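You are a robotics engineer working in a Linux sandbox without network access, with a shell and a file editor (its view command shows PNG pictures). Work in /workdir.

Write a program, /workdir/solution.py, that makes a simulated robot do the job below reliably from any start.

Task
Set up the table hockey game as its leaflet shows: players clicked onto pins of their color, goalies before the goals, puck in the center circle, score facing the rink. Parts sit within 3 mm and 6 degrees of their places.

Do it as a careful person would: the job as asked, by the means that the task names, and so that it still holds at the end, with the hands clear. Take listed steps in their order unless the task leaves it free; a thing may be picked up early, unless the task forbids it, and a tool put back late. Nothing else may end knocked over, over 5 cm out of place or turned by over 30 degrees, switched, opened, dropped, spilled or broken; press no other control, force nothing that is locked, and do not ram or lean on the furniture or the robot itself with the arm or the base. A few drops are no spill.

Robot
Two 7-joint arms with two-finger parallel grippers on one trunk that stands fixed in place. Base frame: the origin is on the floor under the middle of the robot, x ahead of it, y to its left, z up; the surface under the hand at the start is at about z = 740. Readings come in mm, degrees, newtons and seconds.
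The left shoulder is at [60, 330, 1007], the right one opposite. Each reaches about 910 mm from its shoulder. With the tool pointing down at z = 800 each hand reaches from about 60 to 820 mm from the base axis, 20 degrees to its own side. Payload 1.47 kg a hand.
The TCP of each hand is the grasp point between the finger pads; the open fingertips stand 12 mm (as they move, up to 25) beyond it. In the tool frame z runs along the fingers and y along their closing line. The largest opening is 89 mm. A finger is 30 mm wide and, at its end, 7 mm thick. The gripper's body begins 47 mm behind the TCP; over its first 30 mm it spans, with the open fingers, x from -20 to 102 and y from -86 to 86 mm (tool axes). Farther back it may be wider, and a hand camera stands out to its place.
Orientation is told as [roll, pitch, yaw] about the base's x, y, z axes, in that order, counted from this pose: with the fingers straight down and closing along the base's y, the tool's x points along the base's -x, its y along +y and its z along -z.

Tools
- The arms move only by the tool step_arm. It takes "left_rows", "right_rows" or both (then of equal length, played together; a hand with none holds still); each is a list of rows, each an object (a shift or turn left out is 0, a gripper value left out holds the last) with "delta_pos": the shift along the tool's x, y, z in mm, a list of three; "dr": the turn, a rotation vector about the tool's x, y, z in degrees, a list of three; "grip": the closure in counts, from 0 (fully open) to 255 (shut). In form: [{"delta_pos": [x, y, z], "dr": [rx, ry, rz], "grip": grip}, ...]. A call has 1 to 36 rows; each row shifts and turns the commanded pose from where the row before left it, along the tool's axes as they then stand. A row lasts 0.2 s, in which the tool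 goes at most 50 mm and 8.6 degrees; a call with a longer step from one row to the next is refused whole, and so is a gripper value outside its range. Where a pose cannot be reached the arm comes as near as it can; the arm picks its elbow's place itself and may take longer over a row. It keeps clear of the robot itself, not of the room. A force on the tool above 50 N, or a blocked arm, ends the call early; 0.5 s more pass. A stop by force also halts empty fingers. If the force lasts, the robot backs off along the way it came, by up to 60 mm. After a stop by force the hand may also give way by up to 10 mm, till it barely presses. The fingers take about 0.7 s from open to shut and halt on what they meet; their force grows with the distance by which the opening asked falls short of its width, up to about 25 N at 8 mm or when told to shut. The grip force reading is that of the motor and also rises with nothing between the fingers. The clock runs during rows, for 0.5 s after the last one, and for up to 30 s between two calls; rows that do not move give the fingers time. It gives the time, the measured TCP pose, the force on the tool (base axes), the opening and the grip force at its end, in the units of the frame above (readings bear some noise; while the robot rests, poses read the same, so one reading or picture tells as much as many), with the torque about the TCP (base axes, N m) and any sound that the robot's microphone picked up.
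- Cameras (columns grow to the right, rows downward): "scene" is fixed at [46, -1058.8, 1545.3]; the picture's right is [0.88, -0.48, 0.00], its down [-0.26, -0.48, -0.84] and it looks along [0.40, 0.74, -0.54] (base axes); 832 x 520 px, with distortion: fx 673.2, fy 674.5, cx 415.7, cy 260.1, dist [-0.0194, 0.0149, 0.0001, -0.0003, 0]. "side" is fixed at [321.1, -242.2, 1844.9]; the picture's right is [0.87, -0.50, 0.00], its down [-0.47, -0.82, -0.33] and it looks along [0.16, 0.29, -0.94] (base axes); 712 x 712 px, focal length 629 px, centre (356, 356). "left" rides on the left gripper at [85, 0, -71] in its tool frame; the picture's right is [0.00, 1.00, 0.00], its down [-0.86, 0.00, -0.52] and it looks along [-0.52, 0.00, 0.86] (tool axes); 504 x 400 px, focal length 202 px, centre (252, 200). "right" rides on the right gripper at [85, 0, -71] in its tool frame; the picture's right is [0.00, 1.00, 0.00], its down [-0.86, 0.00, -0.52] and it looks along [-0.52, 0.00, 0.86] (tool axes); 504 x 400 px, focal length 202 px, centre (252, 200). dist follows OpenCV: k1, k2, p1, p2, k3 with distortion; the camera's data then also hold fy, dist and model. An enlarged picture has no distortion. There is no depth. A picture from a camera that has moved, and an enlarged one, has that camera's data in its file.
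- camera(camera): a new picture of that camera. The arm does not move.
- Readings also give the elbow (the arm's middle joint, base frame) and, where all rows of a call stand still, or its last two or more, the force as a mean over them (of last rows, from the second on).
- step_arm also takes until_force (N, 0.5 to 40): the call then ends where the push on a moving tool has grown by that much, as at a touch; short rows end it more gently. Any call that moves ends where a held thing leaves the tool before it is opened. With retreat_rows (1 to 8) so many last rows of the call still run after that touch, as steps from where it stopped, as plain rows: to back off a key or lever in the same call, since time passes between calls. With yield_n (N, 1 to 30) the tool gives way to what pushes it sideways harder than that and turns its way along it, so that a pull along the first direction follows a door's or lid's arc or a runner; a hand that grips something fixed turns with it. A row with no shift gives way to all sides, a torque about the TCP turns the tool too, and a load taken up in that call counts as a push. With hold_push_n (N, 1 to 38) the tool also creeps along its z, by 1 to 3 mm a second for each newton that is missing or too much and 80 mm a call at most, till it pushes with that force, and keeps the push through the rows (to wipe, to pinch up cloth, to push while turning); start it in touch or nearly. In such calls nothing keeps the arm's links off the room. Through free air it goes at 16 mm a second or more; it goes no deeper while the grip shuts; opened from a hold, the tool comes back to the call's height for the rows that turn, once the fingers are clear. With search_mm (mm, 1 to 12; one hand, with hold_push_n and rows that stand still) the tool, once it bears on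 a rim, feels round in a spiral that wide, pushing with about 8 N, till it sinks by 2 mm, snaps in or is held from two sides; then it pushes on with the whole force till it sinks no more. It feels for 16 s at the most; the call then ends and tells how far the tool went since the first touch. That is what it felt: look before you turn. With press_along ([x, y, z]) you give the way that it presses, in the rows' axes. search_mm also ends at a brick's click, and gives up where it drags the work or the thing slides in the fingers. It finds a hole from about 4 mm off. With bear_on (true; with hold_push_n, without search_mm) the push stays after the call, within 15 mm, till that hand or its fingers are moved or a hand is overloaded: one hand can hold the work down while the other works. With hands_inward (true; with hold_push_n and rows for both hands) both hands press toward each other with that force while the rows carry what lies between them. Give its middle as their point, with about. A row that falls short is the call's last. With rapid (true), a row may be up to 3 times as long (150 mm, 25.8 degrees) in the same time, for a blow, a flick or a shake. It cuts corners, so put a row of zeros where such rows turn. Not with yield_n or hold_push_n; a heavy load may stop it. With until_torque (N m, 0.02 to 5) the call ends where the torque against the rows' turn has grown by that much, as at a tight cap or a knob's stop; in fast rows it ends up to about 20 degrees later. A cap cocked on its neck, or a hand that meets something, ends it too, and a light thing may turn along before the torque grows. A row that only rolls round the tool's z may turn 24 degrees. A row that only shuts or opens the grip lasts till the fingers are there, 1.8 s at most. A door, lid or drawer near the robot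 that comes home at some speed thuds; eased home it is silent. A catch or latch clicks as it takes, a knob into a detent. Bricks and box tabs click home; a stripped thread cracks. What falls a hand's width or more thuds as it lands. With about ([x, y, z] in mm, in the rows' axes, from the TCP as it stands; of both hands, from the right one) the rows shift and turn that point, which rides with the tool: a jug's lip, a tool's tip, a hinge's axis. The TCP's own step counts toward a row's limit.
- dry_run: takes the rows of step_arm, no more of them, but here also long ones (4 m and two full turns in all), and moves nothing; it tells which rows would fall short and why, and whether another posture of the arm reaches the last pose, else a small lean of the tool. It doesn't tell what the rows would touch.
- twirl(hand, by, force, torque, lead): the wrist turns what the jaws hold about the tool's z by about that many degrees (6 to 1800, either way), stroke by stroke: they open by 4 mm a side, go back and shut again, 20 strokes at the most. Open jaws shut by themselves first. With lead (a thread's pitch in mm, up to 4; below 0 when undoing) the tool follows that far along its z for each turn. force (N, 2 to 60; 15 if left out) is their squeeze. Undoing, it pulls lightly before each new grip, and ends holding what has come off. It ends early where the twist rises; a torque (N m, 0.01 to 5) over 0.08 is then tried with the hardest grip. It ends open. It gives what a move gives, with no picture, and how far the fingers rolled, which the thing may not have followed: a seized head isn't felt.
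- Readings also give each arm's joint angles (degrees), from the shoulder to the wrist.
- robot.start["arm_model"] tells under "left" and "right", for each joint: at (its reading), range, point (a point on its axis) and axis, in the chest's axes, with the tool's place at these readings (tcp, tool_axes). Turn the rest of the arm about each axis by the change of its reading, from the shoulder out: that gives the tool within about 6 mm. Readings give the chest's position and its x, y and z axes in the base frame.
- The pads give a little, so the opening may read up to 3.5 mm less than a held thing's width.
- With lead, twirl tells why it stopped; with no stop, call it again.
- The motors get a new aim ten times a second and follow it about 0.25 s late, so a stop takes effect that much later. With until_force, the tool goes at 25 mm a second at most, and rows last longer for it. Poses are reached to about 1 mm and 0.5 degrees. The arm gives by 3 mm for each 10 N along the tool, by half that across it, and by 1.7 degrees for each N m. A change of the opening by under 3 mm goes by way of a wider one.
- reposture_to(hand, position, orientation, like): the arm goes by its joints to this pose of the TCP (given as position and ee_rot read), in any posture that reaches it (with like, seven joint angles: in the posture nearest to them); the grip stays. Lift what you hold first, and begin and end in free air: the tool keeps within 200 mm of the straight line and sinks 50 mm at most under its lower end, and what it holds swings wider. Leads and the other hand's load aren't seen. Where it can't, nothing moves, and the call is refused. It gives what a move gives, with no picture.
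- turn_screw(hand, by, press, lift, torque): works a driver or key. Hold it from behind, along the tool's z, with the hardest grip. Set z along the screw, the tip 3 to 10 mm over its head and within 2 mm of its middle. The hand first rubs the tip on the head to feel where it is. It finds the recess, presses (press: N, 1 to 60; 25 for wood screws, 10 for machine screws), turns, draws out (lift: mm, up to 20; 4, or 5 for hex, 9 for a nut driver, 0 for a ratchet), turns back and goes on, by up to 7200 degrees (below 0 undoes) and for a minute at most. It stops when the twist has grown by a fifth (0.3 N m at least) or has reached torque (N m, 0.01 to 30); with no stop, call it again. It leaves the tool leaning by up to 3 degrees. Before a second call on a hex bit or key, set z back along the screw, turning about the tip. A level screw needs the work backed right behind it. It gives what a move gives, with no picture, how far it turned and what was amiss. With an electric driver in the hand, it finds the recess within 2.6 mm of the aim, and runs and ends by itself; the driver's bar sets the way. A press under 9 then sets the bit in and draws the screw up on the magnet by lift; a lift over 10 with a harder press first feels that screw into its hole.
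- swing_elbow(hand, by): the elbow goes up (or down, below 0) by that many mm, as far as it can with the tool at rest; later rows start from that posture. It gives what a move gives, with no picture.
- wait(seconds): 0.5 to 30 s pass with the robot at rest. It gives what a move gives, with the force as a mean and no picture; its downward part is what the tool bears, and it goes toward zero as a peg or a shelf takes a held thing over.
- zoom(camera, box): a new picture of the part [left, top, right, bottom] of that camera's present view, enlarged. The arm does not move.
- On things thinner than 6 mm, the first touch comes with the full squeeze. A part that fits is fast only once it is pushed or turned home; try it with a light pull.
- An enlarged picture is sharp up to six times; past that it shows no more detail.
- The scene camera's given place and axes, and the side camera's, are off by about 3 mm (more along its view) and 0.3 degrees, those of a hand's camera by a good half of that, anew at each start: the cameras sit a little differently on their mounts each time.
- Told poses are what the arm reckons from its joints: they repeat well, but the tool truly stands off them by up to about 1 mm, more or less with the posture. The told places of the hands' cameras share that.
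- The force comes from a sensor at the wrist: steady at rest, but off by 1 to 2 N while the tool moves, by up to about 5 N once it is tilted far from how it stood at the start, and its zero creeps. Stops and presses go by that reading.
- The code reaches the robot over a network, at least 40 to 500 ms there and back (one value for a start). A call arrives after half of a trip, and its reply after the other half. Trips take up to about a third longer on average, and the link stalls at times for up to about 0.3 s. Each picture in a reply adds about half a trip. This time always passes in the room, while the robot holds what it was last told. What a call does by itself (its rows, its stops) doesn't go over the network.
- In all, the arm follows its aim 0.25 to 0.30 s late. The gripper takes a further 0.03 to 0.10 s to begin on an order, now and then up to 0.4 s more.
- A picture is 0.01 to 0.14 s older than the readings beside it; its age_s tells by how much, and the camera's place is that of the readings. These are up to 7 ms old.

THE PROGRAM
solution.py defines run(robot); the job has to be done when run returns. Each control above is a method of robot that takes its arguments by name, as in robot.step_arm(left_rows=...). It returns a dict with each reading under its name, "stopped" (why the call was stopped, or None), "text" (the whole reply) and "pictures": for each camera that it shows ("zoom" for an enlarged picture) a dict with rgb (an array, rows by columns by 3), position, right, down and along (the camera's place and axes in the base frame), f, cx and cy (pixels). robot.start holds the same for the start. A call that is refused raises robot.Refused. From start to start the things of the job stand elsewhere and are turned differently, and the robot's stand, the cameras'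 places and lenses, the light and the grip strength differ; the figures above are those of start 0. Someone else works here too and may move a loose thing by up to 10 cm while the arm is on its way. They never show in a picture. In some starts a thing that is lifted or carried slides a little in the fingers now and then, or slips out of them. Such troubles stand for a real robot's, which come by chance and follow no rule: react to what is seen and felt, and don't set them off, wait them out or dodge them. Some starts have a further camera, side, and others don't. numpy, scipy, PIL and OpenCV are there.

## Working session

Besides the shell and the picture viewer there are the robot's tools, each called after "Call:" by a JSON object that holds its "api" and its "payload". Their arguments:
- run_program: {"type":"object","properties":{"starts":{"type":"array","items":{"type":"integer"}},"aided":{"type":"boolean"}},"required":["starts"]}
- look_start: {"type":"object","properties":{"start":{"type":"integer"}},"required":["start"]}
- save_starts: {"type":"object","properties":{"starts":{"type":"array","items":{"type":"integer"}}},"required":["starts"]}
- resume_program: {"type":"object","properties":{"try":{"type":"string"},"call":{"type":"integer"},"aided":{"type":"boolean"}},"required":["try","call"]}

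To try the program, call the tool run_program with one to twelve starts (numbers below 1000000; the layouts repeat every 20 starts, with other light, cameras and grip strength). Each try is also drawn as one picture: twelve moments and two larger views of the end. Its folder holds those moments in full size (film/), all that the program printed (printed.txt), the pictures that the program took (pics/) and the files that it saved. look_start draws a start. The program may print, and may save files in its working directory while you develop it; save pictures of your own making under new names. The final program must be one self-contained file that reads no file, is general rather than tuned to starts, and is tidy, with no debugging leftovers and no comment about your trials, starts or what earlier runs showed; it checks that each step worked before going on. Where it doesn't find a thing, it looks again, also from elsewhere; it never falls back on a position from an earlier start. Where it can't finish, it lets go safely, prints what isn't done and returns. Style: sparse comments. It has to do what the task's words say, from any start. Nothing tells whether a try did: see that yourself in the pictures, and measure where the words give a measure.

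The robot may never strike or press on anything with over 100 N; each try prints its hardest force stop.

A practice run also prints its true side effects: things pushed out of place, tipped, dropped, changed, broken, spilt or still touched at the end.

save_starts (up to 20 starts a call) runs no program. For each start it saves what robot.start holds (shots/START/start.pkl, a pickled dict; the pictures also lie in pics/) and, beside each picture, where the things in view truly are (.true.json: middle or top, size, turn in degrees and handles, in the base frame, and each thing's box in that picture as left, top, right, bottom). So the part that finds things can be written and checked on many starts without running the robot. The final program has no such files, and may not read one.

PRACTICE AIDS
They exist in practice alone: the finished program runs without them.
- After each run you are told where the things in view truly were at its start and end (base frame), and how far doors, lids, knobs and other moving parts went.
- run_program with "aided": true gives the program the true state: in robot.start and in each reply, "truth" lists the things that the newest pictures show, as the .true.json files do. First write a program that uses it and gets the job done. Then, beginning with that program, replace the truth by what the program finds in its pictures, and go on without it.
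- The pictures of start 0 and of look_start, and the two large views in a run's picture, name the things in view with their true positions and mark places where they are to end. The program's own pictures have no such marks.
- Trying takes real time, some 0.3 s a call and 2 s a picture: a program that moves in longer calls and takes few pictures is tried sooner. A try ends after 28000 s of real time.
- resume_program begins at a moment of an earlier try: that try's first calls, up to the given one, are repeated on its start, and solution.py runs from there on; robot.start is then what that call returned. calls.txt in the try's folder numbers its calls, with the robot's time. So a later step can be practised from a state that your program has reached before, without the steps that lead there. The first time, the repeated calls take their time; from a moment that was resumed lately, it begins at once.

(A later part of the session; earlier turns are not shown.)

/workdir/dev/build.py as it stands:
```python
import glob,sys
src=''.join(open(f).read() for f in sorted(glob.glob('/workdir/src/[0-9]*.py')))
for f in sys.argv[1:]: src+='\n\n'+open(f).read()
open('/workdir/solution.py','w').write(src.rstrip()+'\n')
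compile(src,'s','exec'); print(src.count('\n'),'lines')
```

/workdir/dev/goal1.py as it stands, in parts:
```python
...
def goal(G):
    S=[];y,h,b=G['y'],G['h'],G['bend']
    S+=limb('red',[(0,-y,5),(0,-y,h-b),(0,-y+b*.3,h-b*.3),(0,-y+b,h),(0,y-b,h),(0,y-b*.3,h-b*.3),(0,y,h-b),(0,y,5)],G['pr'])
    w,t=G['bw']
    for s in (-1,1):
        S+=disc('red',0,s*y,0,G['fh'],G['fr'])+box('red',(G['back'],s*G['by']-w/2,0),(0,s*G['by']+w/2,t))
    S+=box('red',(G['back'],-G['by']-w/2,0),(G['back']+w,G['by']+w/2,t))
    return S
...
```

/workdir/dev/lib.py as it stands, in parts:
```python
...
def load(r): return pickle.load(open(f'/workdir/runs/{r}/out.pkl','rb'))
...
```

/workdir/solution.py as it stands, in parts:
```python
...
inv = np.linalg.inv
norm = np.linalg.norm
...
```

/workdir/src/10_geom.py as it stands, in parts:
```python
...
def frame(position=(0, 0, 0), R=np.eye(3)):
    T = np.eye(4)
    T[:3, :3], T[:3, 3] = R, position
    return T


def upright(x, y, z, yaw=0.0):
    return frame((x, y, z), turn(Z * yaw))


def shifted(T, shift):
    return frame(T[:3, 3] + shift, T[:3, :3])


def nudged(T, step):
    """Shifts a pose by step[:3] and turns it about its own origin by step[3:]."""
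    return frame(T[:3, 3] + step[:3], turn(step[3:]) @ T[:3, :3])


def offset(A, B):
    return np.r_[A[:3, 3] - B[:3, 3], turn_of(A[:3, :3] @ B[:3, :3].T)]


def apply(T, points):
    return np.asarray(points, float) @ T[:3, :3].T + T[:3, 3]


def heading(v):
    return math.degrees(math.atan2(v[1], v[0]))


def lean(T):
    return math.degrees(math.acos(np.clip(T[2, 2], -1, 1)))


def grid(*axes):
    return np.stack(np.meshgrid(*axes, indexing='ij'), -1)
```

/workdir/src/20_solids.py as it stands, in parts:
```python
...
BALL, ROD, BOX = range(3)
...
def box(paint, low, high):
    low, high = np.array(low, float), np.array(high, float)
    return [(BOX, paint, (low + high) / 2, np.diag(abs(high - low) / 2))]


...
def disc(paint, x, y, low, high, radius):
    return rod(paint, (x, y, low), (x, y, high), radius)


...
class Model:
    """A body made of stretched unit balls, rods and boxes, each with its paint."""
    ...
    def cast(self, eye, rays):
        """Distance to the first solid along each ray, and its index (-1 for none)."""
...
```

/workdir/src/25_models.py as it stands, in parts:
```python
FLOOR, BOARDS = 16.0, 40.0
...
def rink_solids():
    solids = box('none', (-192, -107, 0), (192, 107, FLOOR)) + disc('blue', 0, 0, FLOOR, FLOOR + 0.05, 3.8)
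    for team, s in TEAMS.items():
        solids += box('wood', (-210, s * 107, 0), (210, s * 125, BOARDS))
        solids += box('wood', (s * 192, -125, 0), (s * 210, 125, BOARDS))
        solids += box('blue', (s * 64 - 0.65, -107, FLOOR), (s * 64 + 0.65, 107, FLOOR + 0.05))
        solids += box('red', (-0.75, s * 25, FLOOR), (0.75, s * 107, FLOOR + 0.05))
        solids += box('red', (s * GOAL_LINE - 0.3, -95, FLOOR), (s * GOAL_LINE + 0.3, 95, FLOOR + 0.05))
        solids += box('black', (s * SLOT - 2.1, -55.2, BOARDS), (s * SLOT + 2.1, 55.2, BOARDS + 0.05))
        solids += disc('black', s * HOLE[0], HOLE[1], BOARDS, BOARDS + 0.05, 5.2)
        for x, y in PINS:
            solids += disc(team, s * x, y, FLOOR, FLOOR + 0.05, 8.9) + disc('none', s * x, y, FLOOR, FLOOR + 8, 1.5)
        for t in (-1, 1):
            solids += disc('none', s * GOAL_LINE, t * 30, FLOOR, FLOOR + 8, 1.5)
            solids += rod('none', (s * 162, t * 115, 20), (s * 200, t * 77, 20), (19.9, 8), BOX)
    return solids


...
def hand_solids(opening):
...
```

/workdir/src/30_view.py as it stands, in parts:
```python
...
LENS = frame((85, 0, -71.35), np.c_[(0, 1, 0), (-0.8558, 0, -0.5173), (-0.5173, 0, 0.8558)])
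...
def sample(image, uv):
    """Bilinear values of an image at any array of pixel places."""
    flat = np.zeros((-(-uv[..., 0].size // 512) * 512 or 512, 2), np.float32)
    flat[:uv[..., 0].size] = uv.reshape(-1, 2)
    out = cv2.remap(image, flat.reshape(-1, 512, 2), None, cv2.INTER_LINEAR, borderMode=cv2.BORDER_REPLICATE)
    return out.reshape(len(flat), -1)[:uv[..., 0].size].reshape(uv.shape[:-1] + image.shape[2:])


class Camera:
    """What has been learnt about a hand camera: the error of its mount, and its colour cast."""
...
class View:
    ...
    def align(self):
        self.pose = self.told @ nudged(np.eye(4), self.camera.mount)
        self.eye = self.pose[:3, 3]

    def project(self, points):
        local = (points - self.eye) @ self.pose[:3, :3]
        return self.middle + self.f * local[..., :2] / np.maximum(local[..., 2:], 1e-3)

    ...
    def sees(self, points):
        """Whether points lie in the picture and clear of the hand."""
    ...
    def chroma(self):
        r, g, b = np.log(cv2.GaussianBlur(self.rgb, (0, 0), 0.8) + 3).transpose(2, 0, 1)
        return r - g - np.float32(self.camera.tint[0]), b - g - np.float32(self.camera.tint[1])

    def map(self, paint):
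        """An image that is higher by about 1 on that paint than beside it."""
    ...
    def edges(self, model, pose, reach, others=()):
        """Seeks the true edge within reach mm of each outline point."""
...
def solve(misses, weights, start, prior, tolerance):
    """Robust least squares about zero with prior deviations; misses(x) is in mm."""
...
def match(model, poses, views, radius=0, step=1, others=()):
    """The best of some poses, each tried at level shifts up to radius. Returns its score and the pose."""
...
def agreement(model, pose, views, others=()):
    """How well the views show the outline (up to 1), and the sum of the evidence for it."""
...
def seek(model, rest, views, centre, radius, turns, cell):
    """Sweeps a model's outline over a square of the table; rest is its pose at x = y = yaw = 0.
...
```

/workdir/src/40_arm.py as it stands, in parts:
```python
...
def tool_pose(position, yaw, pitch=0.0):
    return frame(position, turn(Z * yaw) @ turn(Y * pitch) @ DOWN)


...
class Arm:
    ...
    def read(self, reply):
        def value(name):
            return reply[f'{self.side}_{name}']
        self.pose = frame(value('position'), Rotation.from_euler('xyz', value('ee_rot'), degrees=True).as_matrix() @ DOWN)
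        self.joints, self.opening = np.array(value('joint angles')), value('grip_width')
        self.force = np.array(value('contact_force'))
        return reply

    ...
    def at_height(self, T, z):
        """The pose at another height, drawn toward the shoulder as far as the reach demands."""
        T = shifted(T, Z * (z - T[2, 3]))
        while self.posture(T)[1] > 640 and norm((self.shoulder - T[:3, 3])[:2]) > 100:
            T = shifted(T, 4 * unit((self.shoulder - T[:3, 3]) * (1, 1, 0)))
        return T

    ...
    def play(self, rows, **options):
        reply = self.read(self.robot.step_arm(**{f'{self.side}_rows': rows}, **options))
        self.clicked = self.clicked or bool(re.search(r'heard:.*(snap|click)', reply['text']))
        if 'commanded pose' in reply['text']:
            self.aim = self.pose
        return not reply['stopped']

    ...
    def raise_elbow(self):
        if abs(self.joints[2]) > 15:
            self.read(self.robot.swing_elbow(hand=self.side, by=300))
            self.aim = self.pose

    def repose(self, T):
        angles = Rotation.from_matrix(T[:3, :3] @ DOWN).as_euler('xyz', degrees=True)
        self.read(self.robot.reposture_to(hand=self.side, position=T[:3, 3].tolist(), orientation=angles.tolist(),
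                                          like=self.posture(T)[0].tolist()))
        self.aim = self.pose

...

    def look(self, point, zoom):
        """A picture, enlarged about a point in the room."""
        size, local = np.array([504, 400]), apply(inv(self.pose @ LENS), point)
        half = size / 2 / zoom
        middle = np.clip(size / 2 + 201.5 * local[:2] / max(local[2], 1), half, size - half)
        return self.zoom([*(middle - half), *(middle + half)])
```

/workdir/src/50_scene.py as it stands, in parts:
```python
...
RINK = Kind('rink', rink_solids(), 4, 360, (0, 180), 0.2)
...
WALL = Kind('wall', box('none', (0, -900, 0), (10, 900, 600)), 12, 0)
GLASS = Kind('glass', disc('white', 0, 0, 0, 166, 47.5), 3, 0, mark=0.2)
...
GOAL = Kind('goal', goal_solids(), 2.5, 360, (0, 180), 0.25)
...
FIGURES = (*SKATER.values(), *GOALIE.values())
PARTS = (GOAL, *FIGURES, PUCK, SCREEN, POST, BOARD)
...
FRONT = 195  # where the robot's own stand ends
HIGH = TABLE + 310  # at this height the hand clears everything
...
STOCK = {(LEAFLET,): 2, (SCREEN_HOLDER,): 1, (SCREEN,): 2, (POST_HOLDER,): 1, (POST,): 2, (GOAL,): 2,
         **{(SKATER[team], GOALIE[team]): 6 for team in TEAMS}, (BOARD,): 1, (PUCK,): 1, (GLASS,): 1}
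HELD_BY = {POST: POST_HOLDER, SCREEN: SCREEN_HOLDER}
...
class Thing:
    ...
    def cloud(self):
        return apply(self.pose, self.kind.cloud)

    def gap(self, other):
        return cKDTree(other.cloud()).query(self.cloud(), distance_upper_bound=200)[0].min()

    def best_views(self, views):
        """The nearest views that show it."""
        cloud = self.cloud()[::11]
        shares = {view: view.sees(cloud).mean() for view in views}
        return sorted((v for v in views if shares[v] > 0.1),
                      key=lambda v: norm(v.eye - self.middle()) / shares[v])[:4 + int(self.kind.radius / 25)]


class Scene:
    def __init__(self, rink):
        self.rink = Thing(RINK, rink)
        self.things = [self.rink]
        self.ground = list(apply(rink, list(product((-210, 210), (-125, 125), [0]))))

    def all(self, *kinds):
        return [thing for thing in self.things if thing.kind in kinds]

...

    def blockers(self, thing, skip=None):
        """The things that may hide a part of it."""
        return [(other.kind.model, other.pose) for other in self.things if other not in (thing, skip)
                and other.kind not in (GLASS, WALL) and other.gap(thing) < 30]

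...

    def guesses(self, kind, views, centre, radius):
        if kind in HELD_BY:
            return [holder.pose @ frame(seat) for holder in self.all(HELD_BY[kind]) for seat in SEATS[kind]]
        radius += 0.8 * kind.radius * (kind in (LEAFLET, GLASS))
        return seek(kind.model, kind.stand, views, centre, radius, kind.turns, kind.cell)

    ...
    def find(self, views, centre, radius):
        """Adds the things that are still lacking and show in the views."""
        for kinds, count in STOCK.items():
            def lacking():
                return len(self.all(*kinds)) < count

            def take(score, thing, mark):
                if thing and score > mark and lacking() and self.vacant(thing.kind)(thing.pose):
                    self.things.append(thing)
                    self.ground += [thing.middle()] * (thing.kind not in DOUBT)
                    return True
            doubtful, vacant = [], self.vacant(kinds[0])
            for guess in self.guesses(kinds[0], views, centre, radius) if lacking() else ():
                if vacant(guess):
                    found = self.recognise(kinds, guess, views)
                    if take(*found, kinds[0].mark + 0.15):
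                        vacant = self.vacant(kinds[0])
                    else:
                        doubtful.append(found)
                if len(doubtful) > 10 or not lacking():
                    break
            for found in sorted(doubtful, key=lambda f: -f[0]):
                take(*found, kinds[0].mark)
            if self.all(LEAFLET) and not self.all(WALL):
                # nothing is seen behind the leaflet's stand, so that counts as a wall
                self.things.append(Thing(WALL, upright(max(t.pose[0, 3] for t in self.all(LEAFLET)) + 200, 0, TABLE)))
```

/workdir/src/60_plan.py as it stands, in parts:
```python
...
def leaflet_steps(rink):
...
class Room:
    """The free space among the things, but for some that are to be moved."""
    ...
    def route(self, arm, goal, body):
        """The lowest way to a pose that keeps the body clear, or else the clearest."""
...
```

```bash
cd /workdir; cat > src/70_job.py <<'E'


# ---------------------------------------------------------------- the job

# x and y from the rink's centre and the tool's yaw, for the left hand; the right one's are mirrored
CALIBRATION = [(-30, 70, 260, 90), (-40, 60, 140, 260), (-20, 40, 120, 180), (-40, 70, 140, 90)]
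SURVEY = [(-90, 40, 90), (90, 100, 90), (-90, 190, 90), (120, 250, 90), (-90, 340, 90), (120, 400, 90),
          (60, 500, 90), (150, 400, 260), (-70, 400, 260)]
CLICKING = (GOAL, *FIGURES)


class Setback(Exception):
    """Something did not go as planned; the things about a point have to be looked at anew."""

    def __init__(self, why, point):
        super().__init__(why)
        self.point = point


def calibrate(rink, views, camera):
    """Fits the rink's pose together with the camera's mount; the white ice gives the colour cast."""
    def misses(x):
        camera.mount = x[6:]
        for view in views:
            view.align()
        T = nudged(rink, x[:6])
        return np.concatenate([((v.project(apply(T, p)) - uv) * n).sum(1) for v, (p, uv, n, _) in seen])
    ice = apply(rink, grid(np.arange(-170, 171, 10), np.arange(-85, 86, 10), [FLOOR]).reshape(-1, 3))
    camera.tint = np.median(np.concatenate([sample(np.dstack(v.chroma()), v.project(ice[v.sees(ice)]))
                                            for v in views]), 0)
    x, prior = np.zeros(12), np.r_[9, 9, 0.3, 0.01, 0.01, 2, 1.5, 1.5, 4, 0.2, 0.2, 0.2]
    for reach in (7, 4, 2, 1.2, 1):
        seen = [(v, e) for v in views if (e := v.edges(RINK.model, nudged(rink, x[:6]), reach))]
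        x = solve(misses, 0.2 * np.concatenate([e[3] for _, e in seen]), x, prior, 0.6 * reach)
        misses(x)
    return nudged(rink, x[:6])


class Job:
    def __init__(self, robot):
        self.arms = [Arm(robot, side) for side in ('right', 'left')]
        self.scene = None
        self.rink_for = {}

    # ------------------------------------------------------------ getting about

    def travel(self, arm, goal, opening=None, load=None, held=None):
        if arm is not self.arms[0]:
            self.park()
            self.arms.reverse()
        solids = hand_solids(max(opening or 0, arm.opening))
        if load:
            solids.append((BOX, 'none', apply(held, load.kind.middle), held[:3, :3] @ load.kind.hull.axes[0]))
        if not arm.move(*Room(self.scene, load).route(arm, goal, Model(solids, 50)), opening=opening):
            raise Setback('the arm did not get there', goal[:3, 3])

    def park(self):
        arm = self.arms[0]
        self.travel(arm, arm.home)
        arm.raise_elbow()

    def rise(self, arm, by, speed=120, **options):
        """Goes straight up as far as the reach allows, and then inward."""
        return arm.move(arm.at_height(arm.aim, arm.aim[2, 3] + min(by, 45)), arm.at_height(arm.aim, arm.aim[2, 3] + by),
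                        speed=speed, **options)

    # ------------------------------------------------------------ looking

    def find_rink(self):
        arm, views = self.arms[0], []
        for x, y in ((450, -200), (450, 0), (350, 150), (600, -400)):
            arm.move(tool_pose((x, y, HIGH), -90))
            views.append(arm.zoom((0, 0, 504, 400)))
            for guess in seek(RINK.model, RINK.stand, views, (500, 0), 350, 360, 5)[:1] if len(views) > 1 else ():
                score, rink = recognise((RINK,), guess, views)
                if score > RINK.mark:
                    return rink.pose

    def overview(self, arm, x, y, yaw):
        arm.move(arm.at_height(arm.aim, HIGH), arm.at_height(tool_pose((x, y, HIGH), yaw), HIGH))
        return [arm.zoom((0, 0, 252, 200)), arm.zoom((252, 0, 504, 200))]

    def survey(self, arm, shift=0):
        x0, y0 = self.scene.rink.pose[:2, 3]
        self.travel(arm, arm.at_height(tool_pose((x0, y0, HIGH), 90 * arm.sign), HIGH), 89)
        return [view for x, y, yaw in SURVEY
                for view in self.overview(arm, x0 + x + shift, y0 + (y - shift) * arm.sign, yaw * arm.sign)]

    def begin(self):
        for arm in self.arms:
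            arm.move(arm.at_height(arm.aim, 1080), tool_pose((300, 400 * arm.sign, 1080), 90 * arm.sign), opening=89)
            arm.repose(arm.home)
        rink = self.find_rink()
        if rink is None:
            return False
        self.scene, views = Scene(rink), []
        for arm in list(self.arms):
            close = []
            for x, y, z, yaw in CALIBRATION:
                pose = tool_pose(rink[:3, 3] + (x, y * arm.sign, z), yaw * arm.sign)
                self.travel(arm, arm.at_height(pose, pose[2, 3]))
                close.append(arm.look([arm.pose[:3, 3] + 30 * arm.pose[:3, 0] - Z * (z - FLOOR)], most=1.4))
            rink = self.scene.rink.pose = self.rink_for[arm] = calibrate(rink, close, arm.camera)
            views += self.survey(arm)
        self.scene.find(views, rink[:3, 3], 510)
        return True

    def look_about(self, point):
        """Brings the things about a point up to date."""
        arm = min(self.arms, key=lambda a: norm(a.shoulder - point))
        x, y = np.clip(point[0], FRONT + 100, 900), point[1]
        self.travel(arm, arm.at_height(tool_pose((x, y, HIGH), 90 * arm.sign), HIGH), 89)
        views = [view for dx, dy, yaw in ((-70, 10, 90), (70, 70, 90), (0, -40, 260))
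                 for view in self.overview(arm, x + dx, y + dy * arm.sign, yaw * arm.sign)]
        self.scene.refresh(views, point, 160)

    def search(self, shift):
        self.scene.refresh([view for arm in list(self.arms) for view in self.survey(arm, shift)],
                           self.scene.rink.pose[:3, 3], 560)

    def confirm(self, move):
        """Looks at the part from close by; tells whether the plan still holds."""
        arm, thing = move.arm, move.thing
        tool = thing.pose @ move.grip.entry
        self.travel(arm, arm.at_height(tool, tool[2, 3] + 70), move.openings[0])
        arm.raise_elbow()
        view = arm.look(thing.cloud(), 15)
        score, seen = recognise(lookalikes(thing.kind), thing.pose, [view], self.scene.blockers(thing))
        if score < thing.kind.mark:
            self.scene.things.remove(thing)
            raise Setback(f'the {thing.kind.name} is not where it was', thing.middle())
        change = offset(seen.pose, thing.pose)
        same = seen.kind is thing.kind and norm(change[:3]) < 3 and norm(change[3:]) < 8
        thing.kind, thing.pose = seen.kind, seen.pose
        return same

    def in_hand(self, arm, view, kind, held):
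        """The part's pose in the tool's frame, from a picture."""
        pivot = tool_pose(view.tool[:3, 3], heading(view.tool[:3, 1]) - 90)
        prior = (2, 1, 0.4, 2, 3, 8) if kind in FIGURES else (2, 0.3, 0.4, 0.3, 3, 0.5 * bool(kind.turns))
        pose, share = fit(kind.model, view.tool @ held, [view], prior, pivot=pivot)
        return inv(view.tool) @ pose

    # ------------------------------------------------------------ handling

    def take(self, move):
        arm, thing, grip = move.arm, move.thing, move.grip
        tool = thing.pose @ grip.entry
        arm.move(shifted(tool, Z * 45), speed=120, opening=move.openings[0])
        if arm.move(tool, speed=25, until_force=4):
            arm.grip(0)
            if -7.5 < arm.opening - grip.width < 3 and arm.opening > 2:
                thing.place = None
                self.rise(arm, 45, 60)
                return inv(grip.pose)
            arm.grip(move.openings[0])
        self.rise(arm, 70)
        raise Setback(f'the {thing.kind.name} could not be gripped', thing.middle())

    def seat(self, arm, place, tool):
        """Lowers the part till it sits; tells whether it does."""
        def short():
            return arm.pose[2, 3] - tool[2, 3]
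        arm.clicked = False
        arm.move(shifted(tool, Z * ((place.depth or 0) + 4)), speed=40)
        arm.move(shifted(tool, Z * -6), speed=15, until_force=6 if place.depth else 3)
        if not place.depth:
            return short() < 4
        if short() > 3.5 and not arm.clicked:
            arm.play([{}] * 4, hold_push_n=15, search_mm=4, press_along=(-arm.aim[2, :3]).tolist())
        if place.kind not in CLICKING:
            return short() < 3.5
        if short() < 3.5 and not arm.clicked:
            arm.move(shifted(arm.aim, Z * -10), speed=15, until_force=20)
        return arm.clicked

    def put(self, move, held):
        arm, thing, place, kind = move.arm, move.thing, move.place, move.thing.kind
        width, target = arm.opening, move.target
        for attempt in range(4):
            self.travel(arm, shifted(target, Z * ((place.depth or 0) + 16)) @ inv(held), None, thing, held)
            if arm.opening < width - 4:
                self.scene.things.remove(thing)
                raise Setback(f'the {kind.name} slipped out', arm.pose[:3, 3])
            view = arm.look(np.r_[apply(arm.pose @ held, kind.cloud), [target[:3, 3]]], 25, 2.2)
            held = self.in_hand(arm, view, kind, held)
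            if place.depth is not None:
                rink, _ = fit(RINK.model, self.rink_for[arm], [view], (1.5, 1.5, 0.4, 0, 0, 0.15), (2, 1.2, 0.8),
                              [(kind.model, view.tool @ held)], frame(move.target[:3, 3]))
                target = rink @ inv(self.scene.rink.pose) @ move.target
            if self.seat(arm, place, target @ inv(held)):
                break
            arm.move(shifted(arm.aim, Z * 16), speed=60)
        else:
            raise Setback(f'the {kind.name} does not go in', target[:3, 3])
        arm.grip(move.openings[1])
        thing.pose = move.target
        self.rise(arm, 70)
        view = arm.look(thing.cloud(), 15)
        pose, share = fit(kind.model, target, [view], (3, 3, 0.3, 0.3, 0.3, 6 * bool(kind.turns)),
                          others=self.scene.blockers(thing))
        miss = offset(pose, target)
        if share < 0.5 * kind.mark:
            raise Setback(f'the {kind.name} does not stand where it was put', thing.middle())
        if place.depth is not None and norm(miss[:2]) < 3 and abs(miss[5]) < 5:
            thing.place = place
        else:
            thing.pose = pose

    # ------------------------------------------------------------ the steps

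    def open_places(self, step):
        return [place for place in step if all(thing.place is not place for thing in self.scene.things)]

    def work_on(self, step):
        """Fills the places of one step of the leaflet; tells whether that worked."""
        searches = 0
        for _ in range(12 + 5 * len(step)):
            places = self.open_places(step)
            if not places:
                return True
            things = [thing for thing in self.scene.all(*{place.kind for place in places}) if not thing.place]
            move = next_move(self.scene, self.arms, things, places) if things else NO_MOVE
            try:
                if move.arm and self.confirm(move):
                    self.put(move, self.take(move))
                elif not move.arm:
                    searches += 1
                    if searches > 2:
                        return False
                    self.search(40 if searches == 1 else -40)
            except Setback as setback:
                print(f'Looking again: {setback}.')
                self.look_about(setback.point)
        return False


def run(robot):
    job = Job(robot)
    if not job.begin():
        print('Not done: the rink was not found.')
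        return
    steps = leaflet_steps(job.scene.rink.pose)
    all(map(job.work_on, steps))
    job.park()
    left = [place.kind.name for step in steps for place in job.open_places(step)]
    print('Not done: ' + ', '.join(left) if left else 'The game is set up.')
E
python3 - <<'E'
p='/workdir/src/50_scene.py'; s=open(p).read()
a=s.index("    def blockers("); b=s.index("    def guesses(")
s=s[:a]+'''    def blockers(self, thing):
        """The things that may hide a part of it."""
        return [(other.kind.model, other.pose) for other in self.things
                if other is not thing and other.kind not in (GLASS, WALL) and other.gap(thing) < 30]

'''+s[b:]
s=s.replace("class Scene:",'''def lookalikes(kind):
    return next(kinds for kinds in STOCK if kind in kinds)


def recognise(kinds, guess, views, others=()):
    """The kind and pose near a guess that agree best with the views: score, thing."""
    views, found = Thing(kinds[0], guess).best_views(views), [(0, 0, None)]
    for kind in kinds if views else ():
        tries = [match(kind.model, [guess @ upright(0, 0, 0, yaw)], views, kind.cell, kind.cell) for yaw in kind.tries]
        for _, pose in sorted(tries, key=lambda t: -t[0])[:3]:
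            pose, share = fit(kind.model, pose, views, (3, 3, 0.1, 0, 0, 10 * bool(kind.turns)),
                              np.array([1.5, 0.7, 0.35]) * kind.cell, others)
            score, evidence = agreement(kind.model, pose, views, others)
            found.append((evidence + 1e3, min(score, share + 0.1), Thing(kind, pose)))
    return max(found, key=lambda f: f[0])[1:]


class Scene:''')
s=s.replace("found = self.recognise(kinds, guess, views)","found = recognise(kinds, guess, views, self.blockers(Thing(kinds[0], guess)))")
s+='''
    def refresh(self, views, centre, radius):
        """Corrects or drops the things about a point as the views show them, and seeks what lacks."""
        for thing in self.all(*PARTS, *HELD_BY.values()):
            if norm((thing.middle() - centre)[:2]) < radius and thing.best_views(views):
                score, seen = recognise((thing.kind,), thing.pose, views, self.blockers(thing))
                if score < (0.5 if thing.place else 0.8) * thing.kind.mark:
                    self.things.remove(thing)
                elif not thing.place:
                    thing.pose = seen.pose
        self.find(views, centre, radius)
'''
open(p,'w').write(s)
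p='/workdir/src/40_arm.py'; s=open(p).read()
a=s.index("    def look(self")
s=s[:a]+'''    def look(self, points, margin=0, most=3):
        """A picture enlarged about some points in the room, with a margin in mm."""
        size, local = np.array([504, 400]), apply(inv(self.pose @ LENS), points)
        depth = np.maximum(local[:, 2:], 20)
        low, high = [pick(size / 2 + 201.5 * (local[:, :2] + s * margin) / depth, 0) for s, pick in ((-1, np.min), (1, np.max))]
        half = size / 2 * np.clip(max((high - low) / size), 1 / most, 1)
        middle = np.clip((low + high) / 2, half, size - half)
        return self.zoom([*(middle - half), *(middle + half)])
'''
open(p,'w').write(s)
E
cat > dev/hook.py <<'E'
import pickle,time,traceback,sys
np.set_printoptions(precision=1,suppress=True,linewidth=200)
def show(T): return f'{T[:3,3].round(1)} yaw {heading(T[:3,0]):.1f} lean {lean(T):.1f}'
LOG={'views':[],'fits':[],'truth':[],'scenes':[]}
TR=open('trace.txt','w'); NCALL=[0]; NOW=[0]; JOB=[None]
def tr(*a): print(f'{NCALL[0]:4d} {NOW[0]:6.1f}',*a,file=TR,flush=True)
def caller(k=2): return sys._getframe(k).f_code.co_name
class Spy:
    def __init__(s,r): s.r=r; s.start=r.start; s.Refused=r.Refused
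    def __getattr__(s,n):
        f=getattr(s.r,n)
        def g(**k):
            r=f(**k); NCALL[0]+=1; NOW[0]=r.get('t',NOW[0])
            odd=[l for l in r['text'].split('\n') if not re.match(r'(t:|left_|right_|chest|(left|right) joints allow)',l) and l.strip()]
            if n!='zoom' and (odd or n!='step_arm'):
                a=JOB[0].arms[0].side
                tr('   ',n,{x:y for x,y in k.items() if 'rows' not in x and x not in('like','position','orientation','press_along')},r.get(a+'_position'),r.get(a+'_contact_force'),r.get(a+'_grip_width'),' / '.join(odd).replace('the force on the tool changed by as much as was asked; the commanded pose now lies on the row\'s line, as far along as the tool','FORCE')[:260])
            if r.get('truth'): LOG['truth'].append((NCALL[0],len(LOG['views']),r['truth']))
            return r
        return g
_zoom=Arm.zoom
def zoom(self,corners):
    v=_zoom(self,corners); v.n=len(LOG['views'])
    LOG['views'].append(dict(png=cv2.imencode('.png',v.rgb.astype('u1'))[1],position=v.told[:3,3],right=v.told[:3,0],down=v.told[:3,1],along=v.told[:3,2],f=v.f,cx=v.middle[0]+.5,cy=v.middle[1]+.5,tool=v.tool,side=self.side,w=self.opening,call=NCALL[0],by=[f.name for f in traceback.extract_stack()[-5:-1]]))
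    LOG[self.side]=self.camera.__dict__
    return v
Arm.zoom=zoom
def name_of(model): return next((k.name for k in (RINK,*PARTS) if k.model is model),'?')
_fit=fit
def fit(model,pose,views,prior,reaches=(3,1.5,.8),others=(),pivot=None):
    r=_fit(model,pose,views,prior,reaches,others,pivot); c=caller()
    if c!='recognise':
        P=frame(pose[:3,3]) if pivot is None else pivot; d=offset(inv(P)@r[0]@inv(pose)@P,np.eye(4))
        tr('  fit',c,name_of(model),'v',views[0].n,d,f'{r[1]:.2f}'); LOG['fits'].append((c,name_of(model),views[0].n,pose,r[0],r[1]))
    return r
_rec=recognise
def recognise(kinds,guess,views,others=()):
    r=_rec(kinds,guess,views,others); c=caller()
    if c!='find':
        tr('  rec',c,r[1] and r[1].kind.name,'v',views[0].n,r[1] and offset(r[1].pose,guess)[[0,1,5]],f'{r[0]:.2f}')
        if r[1]: LOG['fits'].append((c,r[1].kind.name,views[0].n,guess,r[1].pose,r[0]))
    return r
_nm=next_move
def next_move(*a):
    t0=time.process_time(); m=_nm(*a)
    if m.arm:
        G=m.grip.entry; tr('MOVE',m.thing.kind.name,m.arm.side,f'cost {m.cost:.1f} from',show(m.thing.pose),'to',show(m.target),'depth',m.place.depth,'grip',G[:3,3],f'spin {heading(G[:3,1])-90:.0f} tilt {180-lean(G):.0f} w {m.grip.width:.1f}',m.openings,f'{time.process_time()-t0:.0f}s')
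    else: tr('NO MOVE')
    return m
def spy(cls,n,after):
    f=getattr(cls,n)
    def g(self,*a,**k):
        t0=time.process_time(); r=f(self,*a,**k); after(self,r,time.process_time()-t0,*a); return r
    setattr(cls,n,g)
def _found(s,r,dt,*a):
    LOG['scenes'].append((NCALL[0],[(t.kind.name,t.pose) for t in s.things])); LOG['rink']=s.rink.pose
    tr('FOUND',len(s.things),'lacking',[k[0].name for k,c in STOCK.items() if len(s.all(*k))<c],f'{dt:.0f}s')
spy(Scene,'find',_found)
spy(Arm,'grip',lambda s,r,dt,o:o==0 and tr('  width',s.opening,'joints',s.joints))
spy(Job,'seat',lambda s,r,dt,arm,place,tool:tr('  seat',r,offset(arm.pose,tool)[:3],arm.opening))
_sb=Setback.__init__
def _init(s,why,*a): _sb(s,why,*a); tr('SETBACK',why,a)
Setback.__init__=_init
_ji=Job.__init__
def _jinit(s,r): JOB[0]=s; _ji(s,r)
Job.__init__=_jinit
_run=run
def run(robot):
    try: _run(Spy(robot))
    finally:
        LOG['rink_for']={a.side:p for a,p in JOB[0].rink_for.items()}; pickle.dump(LOG,open('out.pkl','wb')); tr('END',f'cpu {time.process_time():.0f}s')
E
python3 dev/build.py dev/hook.py; cat > dev/t1.py <<'E'
exec(open('/workdir/dev/lib.py').read())
for r in ('016_start23','016_start34','016_start36','016_start44'):
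    o=load(r); V=views(o)[:2]; t0=time.time()
    for v in V: v.camera=Camera(); v.align()
    g=seek(RINK.model,RINK.stand,V,(500,0),350,360,5)[0]; s,t=recognise((RINK,),g,V); print(offset(g,o['rink']),offset(t.pose,o['rink']),s,time.time()-t0)
E
python3 dev/t1.py
```

```text
1394 lines
[-0.39  0.11  0.03 -0.    0.    0.97] [-0.15  0.19 -0.1  -0.    0.   -0.29] 0.0 1.182878017425537
[-0.66  0.24  0.01 -0.    0.    1.06] [-1.11 -0.47  0.1  -0.    0.   -0.03] 0.0 1.2378406524658203
[-0.66  0.21  0.    0.    0.    1.16] [ 0.27  0.44 -0.07  0.    0.   -0.01] 0.0 1.245267391204834
[ 0.54  0.61 -0.   -0.   -0.    1.38] [-0.94  0.6  -0.07 -0.   -0.    0.24] 0.0 1.2100255489349365
```

```bash
cd /workdir; python3 - <<'E'
p='/workdir/src/25_models.py'; s=open(p).read()
s=s.replace("""    solids = box('none', (-192, -107, 0), (192, 107, FLOOR)) + disc('blue', 0, 0, FLOOR, FLOOR + 0.05, 3.8)
    for team""","""    solids = []
    for team""")
s=s.replace("""(19.9, 8), BOX)
    return solids""","""(19.9, 8), BOX)
    return solids + box('none', (-192, -107, 0), (192, 107, FLOOR)) + disc('blue', 0, 0, FLOOR, FLOOR + 0.05, 3.8)""")
open(p,'w').write(s)
E
python3 dev/t1.py; python3 dev/build.py dev/hook.py
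```

```text
[-0.39  0.11  0.03 -0.    0.   -1.4 ] [-0.14  0.19 -0.1  -0.    0.   -0.3 ] 0.3664855420589447 1.2743721008300781
[-0.66  0.24  0.01 -0.    0.   -1.31] [-1.12 -0.47  0.1  -0.    0.   -0.03] 0.3604406089394934 1.2676243782043457
[-0.66  0.21  0.    0.    0.   -1.21] [ 0.27  0.44 -0.07  0.    0.   -0.03] 0.3969440900612885 1.3219656944274902
[ 0.54  0.61 -0.   -0.   -0.   -0.99] [-0.99  0.6  -0.07 -0.   -0.    0.21] 0.3244453281164169 1.2641315460205078
1394 lines
```

Call:
{"api": "run_program", "payload": {"starts": [1,2], "aided": true}}

```text
start 1: the program ran to its end; ended at 1057 s after 553 calls; force stops 0; side effects: none; picture: runs/017_start1/film.png
truly, at the start (base frame, mm): toy goal middle [454.0, 161.0, 759.0], turned -97.0 degrees; end screen middle [608.0, 241.0, 778.0], turned -85.0 degrees; scoreboard post middle [646.0, -468.0, 795.0], turned -123.0 degrees; toy goal middle [320.0, -517.0, 759.0], turned -119.0 degrees; end screen middle [558.0, 237.0, 778.0], turned -85.0 degrees; scoreboard post middle [677.0, -422.0, 795.0], turned -123.0 degrees; toy scoreboard middle [558.0, -437.0, 763.0], turned -76.0 degrees; toy puck middle [491.0, 256.0, 745.0], turned 79.0 degrees; purple toy goalie middle [298.0, 31.0, 772.0], turned 154.0 degrees; purple toy skater middle [440.0, 274.0, 772.0], turned -108.0 degrees; purple toy skater middle [690.0, 186.0, 772.0], turned -177.0 degrees; purple toy skater middle [389.0, 216.0, 772.0], turned -89.0 degrees; purple toy skater middle [340.0, 264.0, 772.0], turned 26.0 degrees; purple toy skater middle [324.0, 133.0, 772.0], turned -151.0 degrees; orange toy goalie middle [364.0, -406.0, 772.0], turned -94.0 degrees; orange toy skater middle [455.0, -388.0, 772.0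], turned 70.0 degrees
truly, at the end (base frame, mm): toy goal middle [467.0, 54.0, 773.0], turned -92.0 degrees; end screen middle [608.0, 241.0, 778.0], turned -85.0 degrees; scoreboard post middle [646.0, -468.0, 795.0], turned -123.0 degrees; toy goal middle [469.0, -290.0, 780.0], turned 90.0 degrees; end screen middle [558.0, 237.0, 778.0], turned -85.0 degrees; scoreboard post middle [677.0, -422.0, 795.0], turned -123.0 degrees; toy scoreboard middle [558.0, -437.0, 763.0], turned -76.0 degrees; toy puck middle [491.0, 256.0, 745.0], turned 79.0 degrees; purple toy goalie middle [298.0, 31.0, 772.0], turned 154.0 degrees; purple toy skater middle [440.0, 274.0, 772.0], turned -108.0 degrees; purple toy skater middle [690.0, 186.0, 772.0], turned -177.0 degrees; purple toy skater middle [389.0, 216.0, 772.0], turned -89.0 degrees; purple toy skater middle [340.0, 264.0, 772.0], turned 26.0 degrees; purple toy skater middle [320.0, 133.0, 772.0], turned -149.0 degrees; orange toy goalie middle [364.0, -406.0, 772.0], turned -94.0 degrees; orange toy skater middle [455.0, -388.0, 772.0], turned 70.0 degrees
Looking again: the goal could not be gripped.
Looking again: the goal does not go in.
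Looking again: the goal is not where it was.
Looking again: the goal could not be gripped.
Looking again: the goal could not be gripped.
Looking again: the goal could not be gripped.
Looking again: the goal could not be gripped.
Looking again: the goal could not be gripped.
Looking again: the goal could not be gripped.
Looking again: the goal could not be gripped.
Looking again: the goal could not be gripped.
Looking again: the goal could not be gripped.
Looking again: the goal could not be gripped.
Looking again: the goal could not be gripped.
Looking again: the goal could not be gripped.
Looking again: the goal could not be gripped.
Looking again: the goal does not go in.
Not done: goal, goal, purple goalie, purple skater, purple skater, purple skater, purple skater, purple skater, orange goalie, orange skater, orange skater, orange skater, orange skater, orange skater, puck, end screen, end screen, post, post, scoreboard

start 2: the program ran to its end; ended at 593 s after 299 calls; force stops 0; side effects: none; picture: runs/017_start2/film.png
truly, at the start (base frame, mm): toy goal middle [342.0, 322.0, 759.0], turned 178.0 degrees; end screen middle [551.0, 372.0, 778.0], turned -90.0 degrees; scoreboard post middle [495.0, -278.0, 795.0], turned -88.0 degrees; toy goal middle [233.0, -194.0, 759.0], turned 158.0 degrees; end screen middle [501.0, 372.0, 778.0], turned -90.0 degrees; scoreboard post middle [492.0, -222.0, 795.0], turned -88.0 degrees; toy scoreboard middle [567.0, -302.0, 763.0], turned 98.0 degrees; toy puck middle [439.0, 479.0, 745.0], turned 146.0 degrees; purple toy goalie middle [243.0, 44.0, 772.0], turned -147.0 degrees; purple toy skater middle [298.0, 424.0, 772.0], turned 122.0 degrees; purple toy skater middle [499.0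, 485.0, 772.0], turned 15.0 degrees; purple toy skater middle [246.0, 298.0, 772.0], turned -93.0 degrees; purple toy skater middle [646.0, 321.0, 772.0], turned 53.0 degrees; purple toy skater middle [251.0, 239.0, 772.0], turned -66.0 degrees; orange toy goalie middle [317.0, -270.0, 772.0], turned 132.0 degrees; orange toy skater middle [655.0, -227.0, 772.0], turned -3.0 degrees
truly, at the end (base frame, mm): toy goal middle [392.0, 206.0, 773.0], turned -89.0 degrees; end screen middle [551.0, 372.0, 778.0], turned -90.0 degrees; scoreboard post middle [495.0, -278.0, 795.0], turned -88.0 degrees; toy goal middle [426.0, 183.0, 775.0], turned 101.0 degrees; end screen middle [501.0, 372.0, 778.0], turned -90.0 degrees; scoreboard post middle [492.0, -222.0, 795.0], turned -88.0 degrees; toy scoreboard middle [567.0, -302.0, 763.0], turned 98.0 degrees; toy puck middle [439.0, 479.0, 745.0], turned 146.0 degrees; purple toy goalie middle [243.0, 44.0, 772.0], turned -147.0 degrees; purple toy skater middle [298.0, 424.0, 772.0], turned 122.0 degrees; purple toy skater middle [499.0, 485.0, 772.0], turned 15.0 degrees; purple toy skater middle [246.0, 298.0, 772.0], turned -93.0 degrees; purple toy skater middle [646.0, 321.0, 772.0], turned 53.0 degrees; purple toy skater middle [251.0, 239.0, 772.0], turned -66.0 degrees; orange toy goalie middle [317.0, -270.0, 772.0], turned 132.0 degrees; orange toy skater middle [655.0, -227.0, 772.0], turned -3.0 degrees
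Looking again: the goal does not go in.
Looking again: the goal does not go in.
Looking again: the goal is not where it was.
Not done: goal, goal, purple goalie, purple skater, purple skater, purple skater, purple skater, purple skater, orange goalie, orange skater, orange skater, orange skater, orange skater, orange skater, puck, end screen, end screen, post, post, scoreboard
```

```bash
cd /workdir; head -42 runs/017_start1/trace.txt | cut -c1-250; echo; head -40 runs/017_start2/trace.txt | cut -c1-250 | tail -n +6
```

```text
   2    6.7     reposture_to {'hand': 'right'} [210.1, -590.3, 1080.0] [0.1, 0.0, -0.2] 88.8 
   4   12.9     reposture_to {'hand': 'left'} [210.4, -589.9, 1080.2] [0.1, 0.1, -0.1] 88.8 
   8   20.7   rec find_rink rink v 0 [-1.7  0.8  0.9] 0.23
  46   76.8     swing_elbow {'hand': 'right', 'by': 300} [210.3, -590.1, 1079.0] [0.2, -0.3, -0.1] 88.8 right hand out of reach, approached as far as the arm can: row 1
  82  132.3 FOUND 27 lacking [] 57s
  82  132.3 MOVE goal left cost 0.0 from [452.9 149.  740.1] yaw -97.4 lean 0.0 to [470.7  34.9 756.2] yaw -90.1 lean 0.0 depth 8 grip [-6.   0.  33.6] spin 0 tilt 0 w 65.4 (81, 75) 0s
  84  167.3     swing_elbow {'hand': 'left', 'by': 300} [453.4, 154.5, 843.4] [0.6, -0.2, -0.2] 80.8 left hand out of reach, approached as far as the arm can: row 1
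  85  167.3   rec confirm goal v 46 [-0.4 -0.2 -0.2] 0.66
  88  173.5   width 0.0 joints [-107.2  -20.   133.   136.    27.2   33.1   86.4]
  90  176.7 SETBACK the goal could not be gripped (array([454.2, 161. , 759.2]),)
 100  195.2   rec refresh screen holder v 47 [-0.2 -0.3 -0. ] 0.77
 100  195.2   rec refresh end screen v 47 [-0.1 -1.1  0.1] 0.66
 100  195.2   rec refresh goal v 47 [  -1.8   -0.4 -177.4] 0.03
 100  195.2   rec refresh purple skater v 47 [-0.1 -0.1  1.9] 0.54
 100  195.2   rec refresh purple skater v 47 [ 0.   0.2 -0. ] 0.59
 100  195.2   rec refresh purple skater v 47 [-0.2 -0.3  0. ] 0.51
 100  195.2   rec refresh purple skater v 47 [ 0.1  0.1 -0.5] 0.59
 100  195.2   rec refresh puck v 47 [ 0. -0.  0.] 0.97
 100  195.2 FOUND 27 lacking [] 1s
 100  195.2 MOVE goal right cost 0.2 from [ 314.8 -526.4  740. ] yaw -119.4 lean 0.0 to [ 470.4 -275.1  756.2] yaw 89.9 lean 0.0 depth 8 grip [-6.   0.  33.6] spin 0 tilt 0 w 65.4 (81, 75) 1s
 102  205.5     swing_elbow {'hand': 'left', 'by': 300} [209.9, 589.5, 1080.0] [0.4, -0.3, 0.0] 88.8 left hand out of reach, approached as far as the arm can: row 1
 104  213.3     swing_elbow {'hand': 'right', 'by': 300} [318.0, -521.7, 844.1] [0.0, -0.2, -0.1] 80.8 right hand out of reach, approached as far as the arm can: row 1
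 105  213.3   rec confirm goal v 53 [-0.7 -0.5 -0.2] 0.67
 108  219.8   width 65.1 joints [-28.2  -3.4  -8.9 159.5  -1.   23.8 -96.6]
 111  228.2   fit in_hand goal v 54 [ 0.2 -0.4  0.   0.3 -0.5 -0. ] 0.64
 111  228.2   fit put rink v 54 [ 0.2 -0.7  0.2  0.  -0.   0. ] 0.39
 113  231.5     step_arm {'until_force': 6} [470.7, -280.7, 797.6] [0.1, -0.1, 0.0] 65.1 stopped in row 4 (right hand): FORCE got
 114  234.1     step_arm {'hold_push_n': 15, 'search_mm': 4} [470.8, -280.9, 788.7] [0.0, -0.2, 0.2] 65.1 the right tool went since the first touch: [-0.1, 0.0, -8.9] / stopped in row 4 (right hand): it sank and bears again, or is held from two sides
 115  235.8     step_arm {'until_force': 20} [471.1, -280.7, 788.6] [-0.6, -0.1, 1.4] 65.1 stopped in row 5 (right hand): FORCE got
 115  235.8   seat False [ 0.7  0.3 -1.4] 65.1
 118  238.3   fit in_hand goal v 55 [-1.6 -0.1 -0.9  0.2  3.5 -0.2] 0.63
 118  238.3   fit put rink v 55 [-0.1 -1.   0.2  0.  -0.   0. ] 0.39
 120  241.8     step_arm {'until_force': 6} [470.6, -282.4, 796.2] [-0.1, 0.0, 0.2] 65.1 stopped in row 5 (right hand): FORCE got
 121  244.8     step_arm {'hold_push_n': 15, 'search_mm': 4} [470.6, -281.3, 788.2] [-0.1, -0.2, 0.6] 65.1 the right tool went since the first touch: [0.1, 0.7, -7.8] / stopped in row 4 (right hand): it sank and bears again, or is held from two sides
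 122  246.4     step_arm {'until_force': 20} [470.8, -281.2, 788.1] [-0.6, -0.3, 1.1] 65.1 stopped in row 5 (right hand): FORCE got
 122  246.4   seat False [ 0.7  1.5 -0.9] 65.1
 125  248.9   fit in_hand goal v 56 [-0.5  0.2 -0.9 -0.1  1.4  0.2] 0.63
 125  248.9   fit put rink v 56 [-0.  -1.1  0.4  0.  -0.  -0. ] 0.41
 127  252.4     step_arm {'until_force': 6} [470.9, -283.0, 795.9] [-0.1, -0.2, 0.0] 65.1 stopped in row 5 (right hand): FORCE got
 128  255.6     step_arm {'hold_push_n': 15, 'search_mm': 4} [470.7, -282.7, 788.0] [-0.1, 0.2, 0.5] 65.1 the right tool went since the first touch: [-0.4, 0.4, -8.1] / stopped in row 4 (right hand): it sank and bears again, or is held from two sides
 129  257.3     step_arm {'until_force': 20} [470.9, -282.5, 788.0] [-1.1, -0.4, 1.7] 65.1 stopped in row 5 (right hand): FORCE got
 129  257.3   seat False [ 0.6  0.9 -0.3] 65.1

  82  132.6 FOUND 27 lacking [] 58s
  82  132.6 MOVE goal left cost 0.0 from [329.7 322.6 740.3] yaw 178.3 lean 0.0 to [420.  184.9 755.9] yaw -90.0 lean 0.0 depth 8 grip [-6.   0.  33.6] spin 0 tilt 0 w 65.4 (81, 75) 0s
  84  168.3   rec confirm goal v 46 [ 0.2  0.4 -0.1] 0.67
  87  174.7   width 65.3 joints [ -6.6 -11.7   9.4 168.1   4.7  23.6  -3.4]
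  90  180.8   fit in_hand goal v 47 [ 0.6 -0.4  0.1  0.1 -0.1  0.3] 0.70
  90  180.8   fit put rink v 47 [-0.5  1.1  0.4 -0.   0.   0. ] 0.39
  92  184.6     step_arm {'until_force': 6} [419.7, 190.9, 790.4] [0.3, -0.9, 0.8] 65.3 stopped in row 7 (left hand): FORCE got
  93  186.5     step_arm {'until_force': 20} [420.3, 190.5, 788.1] [0.0, -0.7, 1.2] 65.3 stopped in row 5 (left hand): FORCE got
  93  186.5   seat False [ 0.3 -0.9 -1.8] 65.3
  96  189.2   fit in_hand goal v 48 [-1.5  0.4 -0.9 -0.2  3.9 -0.3] 0.65
  96  189.2   fit put rink v 48 [-0.1  1.4  0.3 -0.  -0.   0. ] 0.41
  98  192.8     step_arm {'until_force': 6} [420.5, 193.0, 795.8] [0.0, -0.4, 1.0] 65.3 stopped in row 5 (left hand): FORCE got
  99  195.9     step_arm {'hold_push_n': 15, 'search_mm': 4} [420.1, 192.0, 787.9] [0.3, -0.5, 0.5] 65.3 the left tool went since the first touch: [-0.3, -0.8, -8.0] / stopped in row 4 (left hand): it sank and bears again, or is held from two sides; 
 100  197.6     step_arm {'until_force': 20} [420.3, 191.9, 787.9] [-0.2, -0.4, 1.3] 65.3 stopped in row 5 (left hand): FORCE got
 100  197.6   seat False [ 0.3 -1.2 -1. ] 65.3
 103  200.1   fit in_hand goal v 49 [-0.4 -0.2 -1.   0.1  1.8 -0. ] 0.66
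 103  200.1   fit put rink v 49 [-0.6  1.4  0.3 -0.   0.   0. ] 0.44
 105  204.2     step_arm {'until_force': 6} [419.9, 192.6, 787.6] [0.0, -0.9, 0.2] 65.3 stopped in row 8 (left hand): FORCE got
 106  206.0     step_arm {'until_force': 20} [420.0, 192.7, 787.7] [-0.4, -2.8, 1.2] 65.3 stopped in row 5 (left hand): FORCE got
 106  206.0   seat False [ 0.3 -0.8 -0.2] 65.3
 109  208.5   fit in_hand goal v 50 [ 0.6 -0.3  0.2  0.1 -2.7 -0. ] 0.66
 109  208.5   fit put rink v 50 [-0.6  1.3  0.3 -0.  -0.   0. ] 0.29
 111  211.8     step_arm {'until_force': 6} [420.3, 192.5, 796.1] [0.1, -0.7, 0.8] 65.3 stopped in row 5 (left hand): FORCE got
 112  229.9     step_arm {'hold_push_n': 15, 'search_mm': 4} [415.0, 192.5, 788.4] [9.9, -3.1, 5.7] 65.3 the left tool went since the first touch: [-5.1, 0.5, 0.4]
 113  231.7     step_arm {'until_force': 20} [415.3, 192.5, 787.9] [0.6, -0.7, 1.6] 65.3 stopped in row 5 (left hand): FORCE got
 113  231.7   seat False [-4.8 -0.2 -0.1] 65.3
 114  232.8 SETBACK the goal does not go in (array([419.5, 186.2, 756.2]),)
 125  252.8   rec refresh goal v 51 [-2.5 -2.5  0. ] 0.00
 125  252.8 FOUND 26 lacking ['goal'] 1s
 125  252.8 MOVE goal left cost 0.0 from [ 221.1 -189.6  740.1] yaw 158.1 lean 0.0 to [420.  184.9 755.9] yaw -90.0 lean 0.0 depth 8 grip [-6.   0.  33.6] spin 0 tilt 0 w 65.4 (81, 75) 0s
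 127  260.9     swing_elbow {'hand': 'left', 'by': 300} [225.8, -191.1, 843.4] [0.3, -0.6, 0.3] 80.8 left hand out of reach, approached as far as the arm can: row 1
 128  260.9   rec confirm goal v 57 [ 0.1  0.4 -0.3] 0.65
 131  267.3   width 65.3 joints [ 47.8  33.5  26.5 109.  -21.4  42.5  64. ]
 134  274.1   fit in_hand goal v 58 [-4.  -0.2 -1.6  0.2  8.3 -0.3] 0.55
 134  274.1   fit put rink v 58 [ 0.1  2.5 -0.  -0.   0.   0.2] 0.30
```

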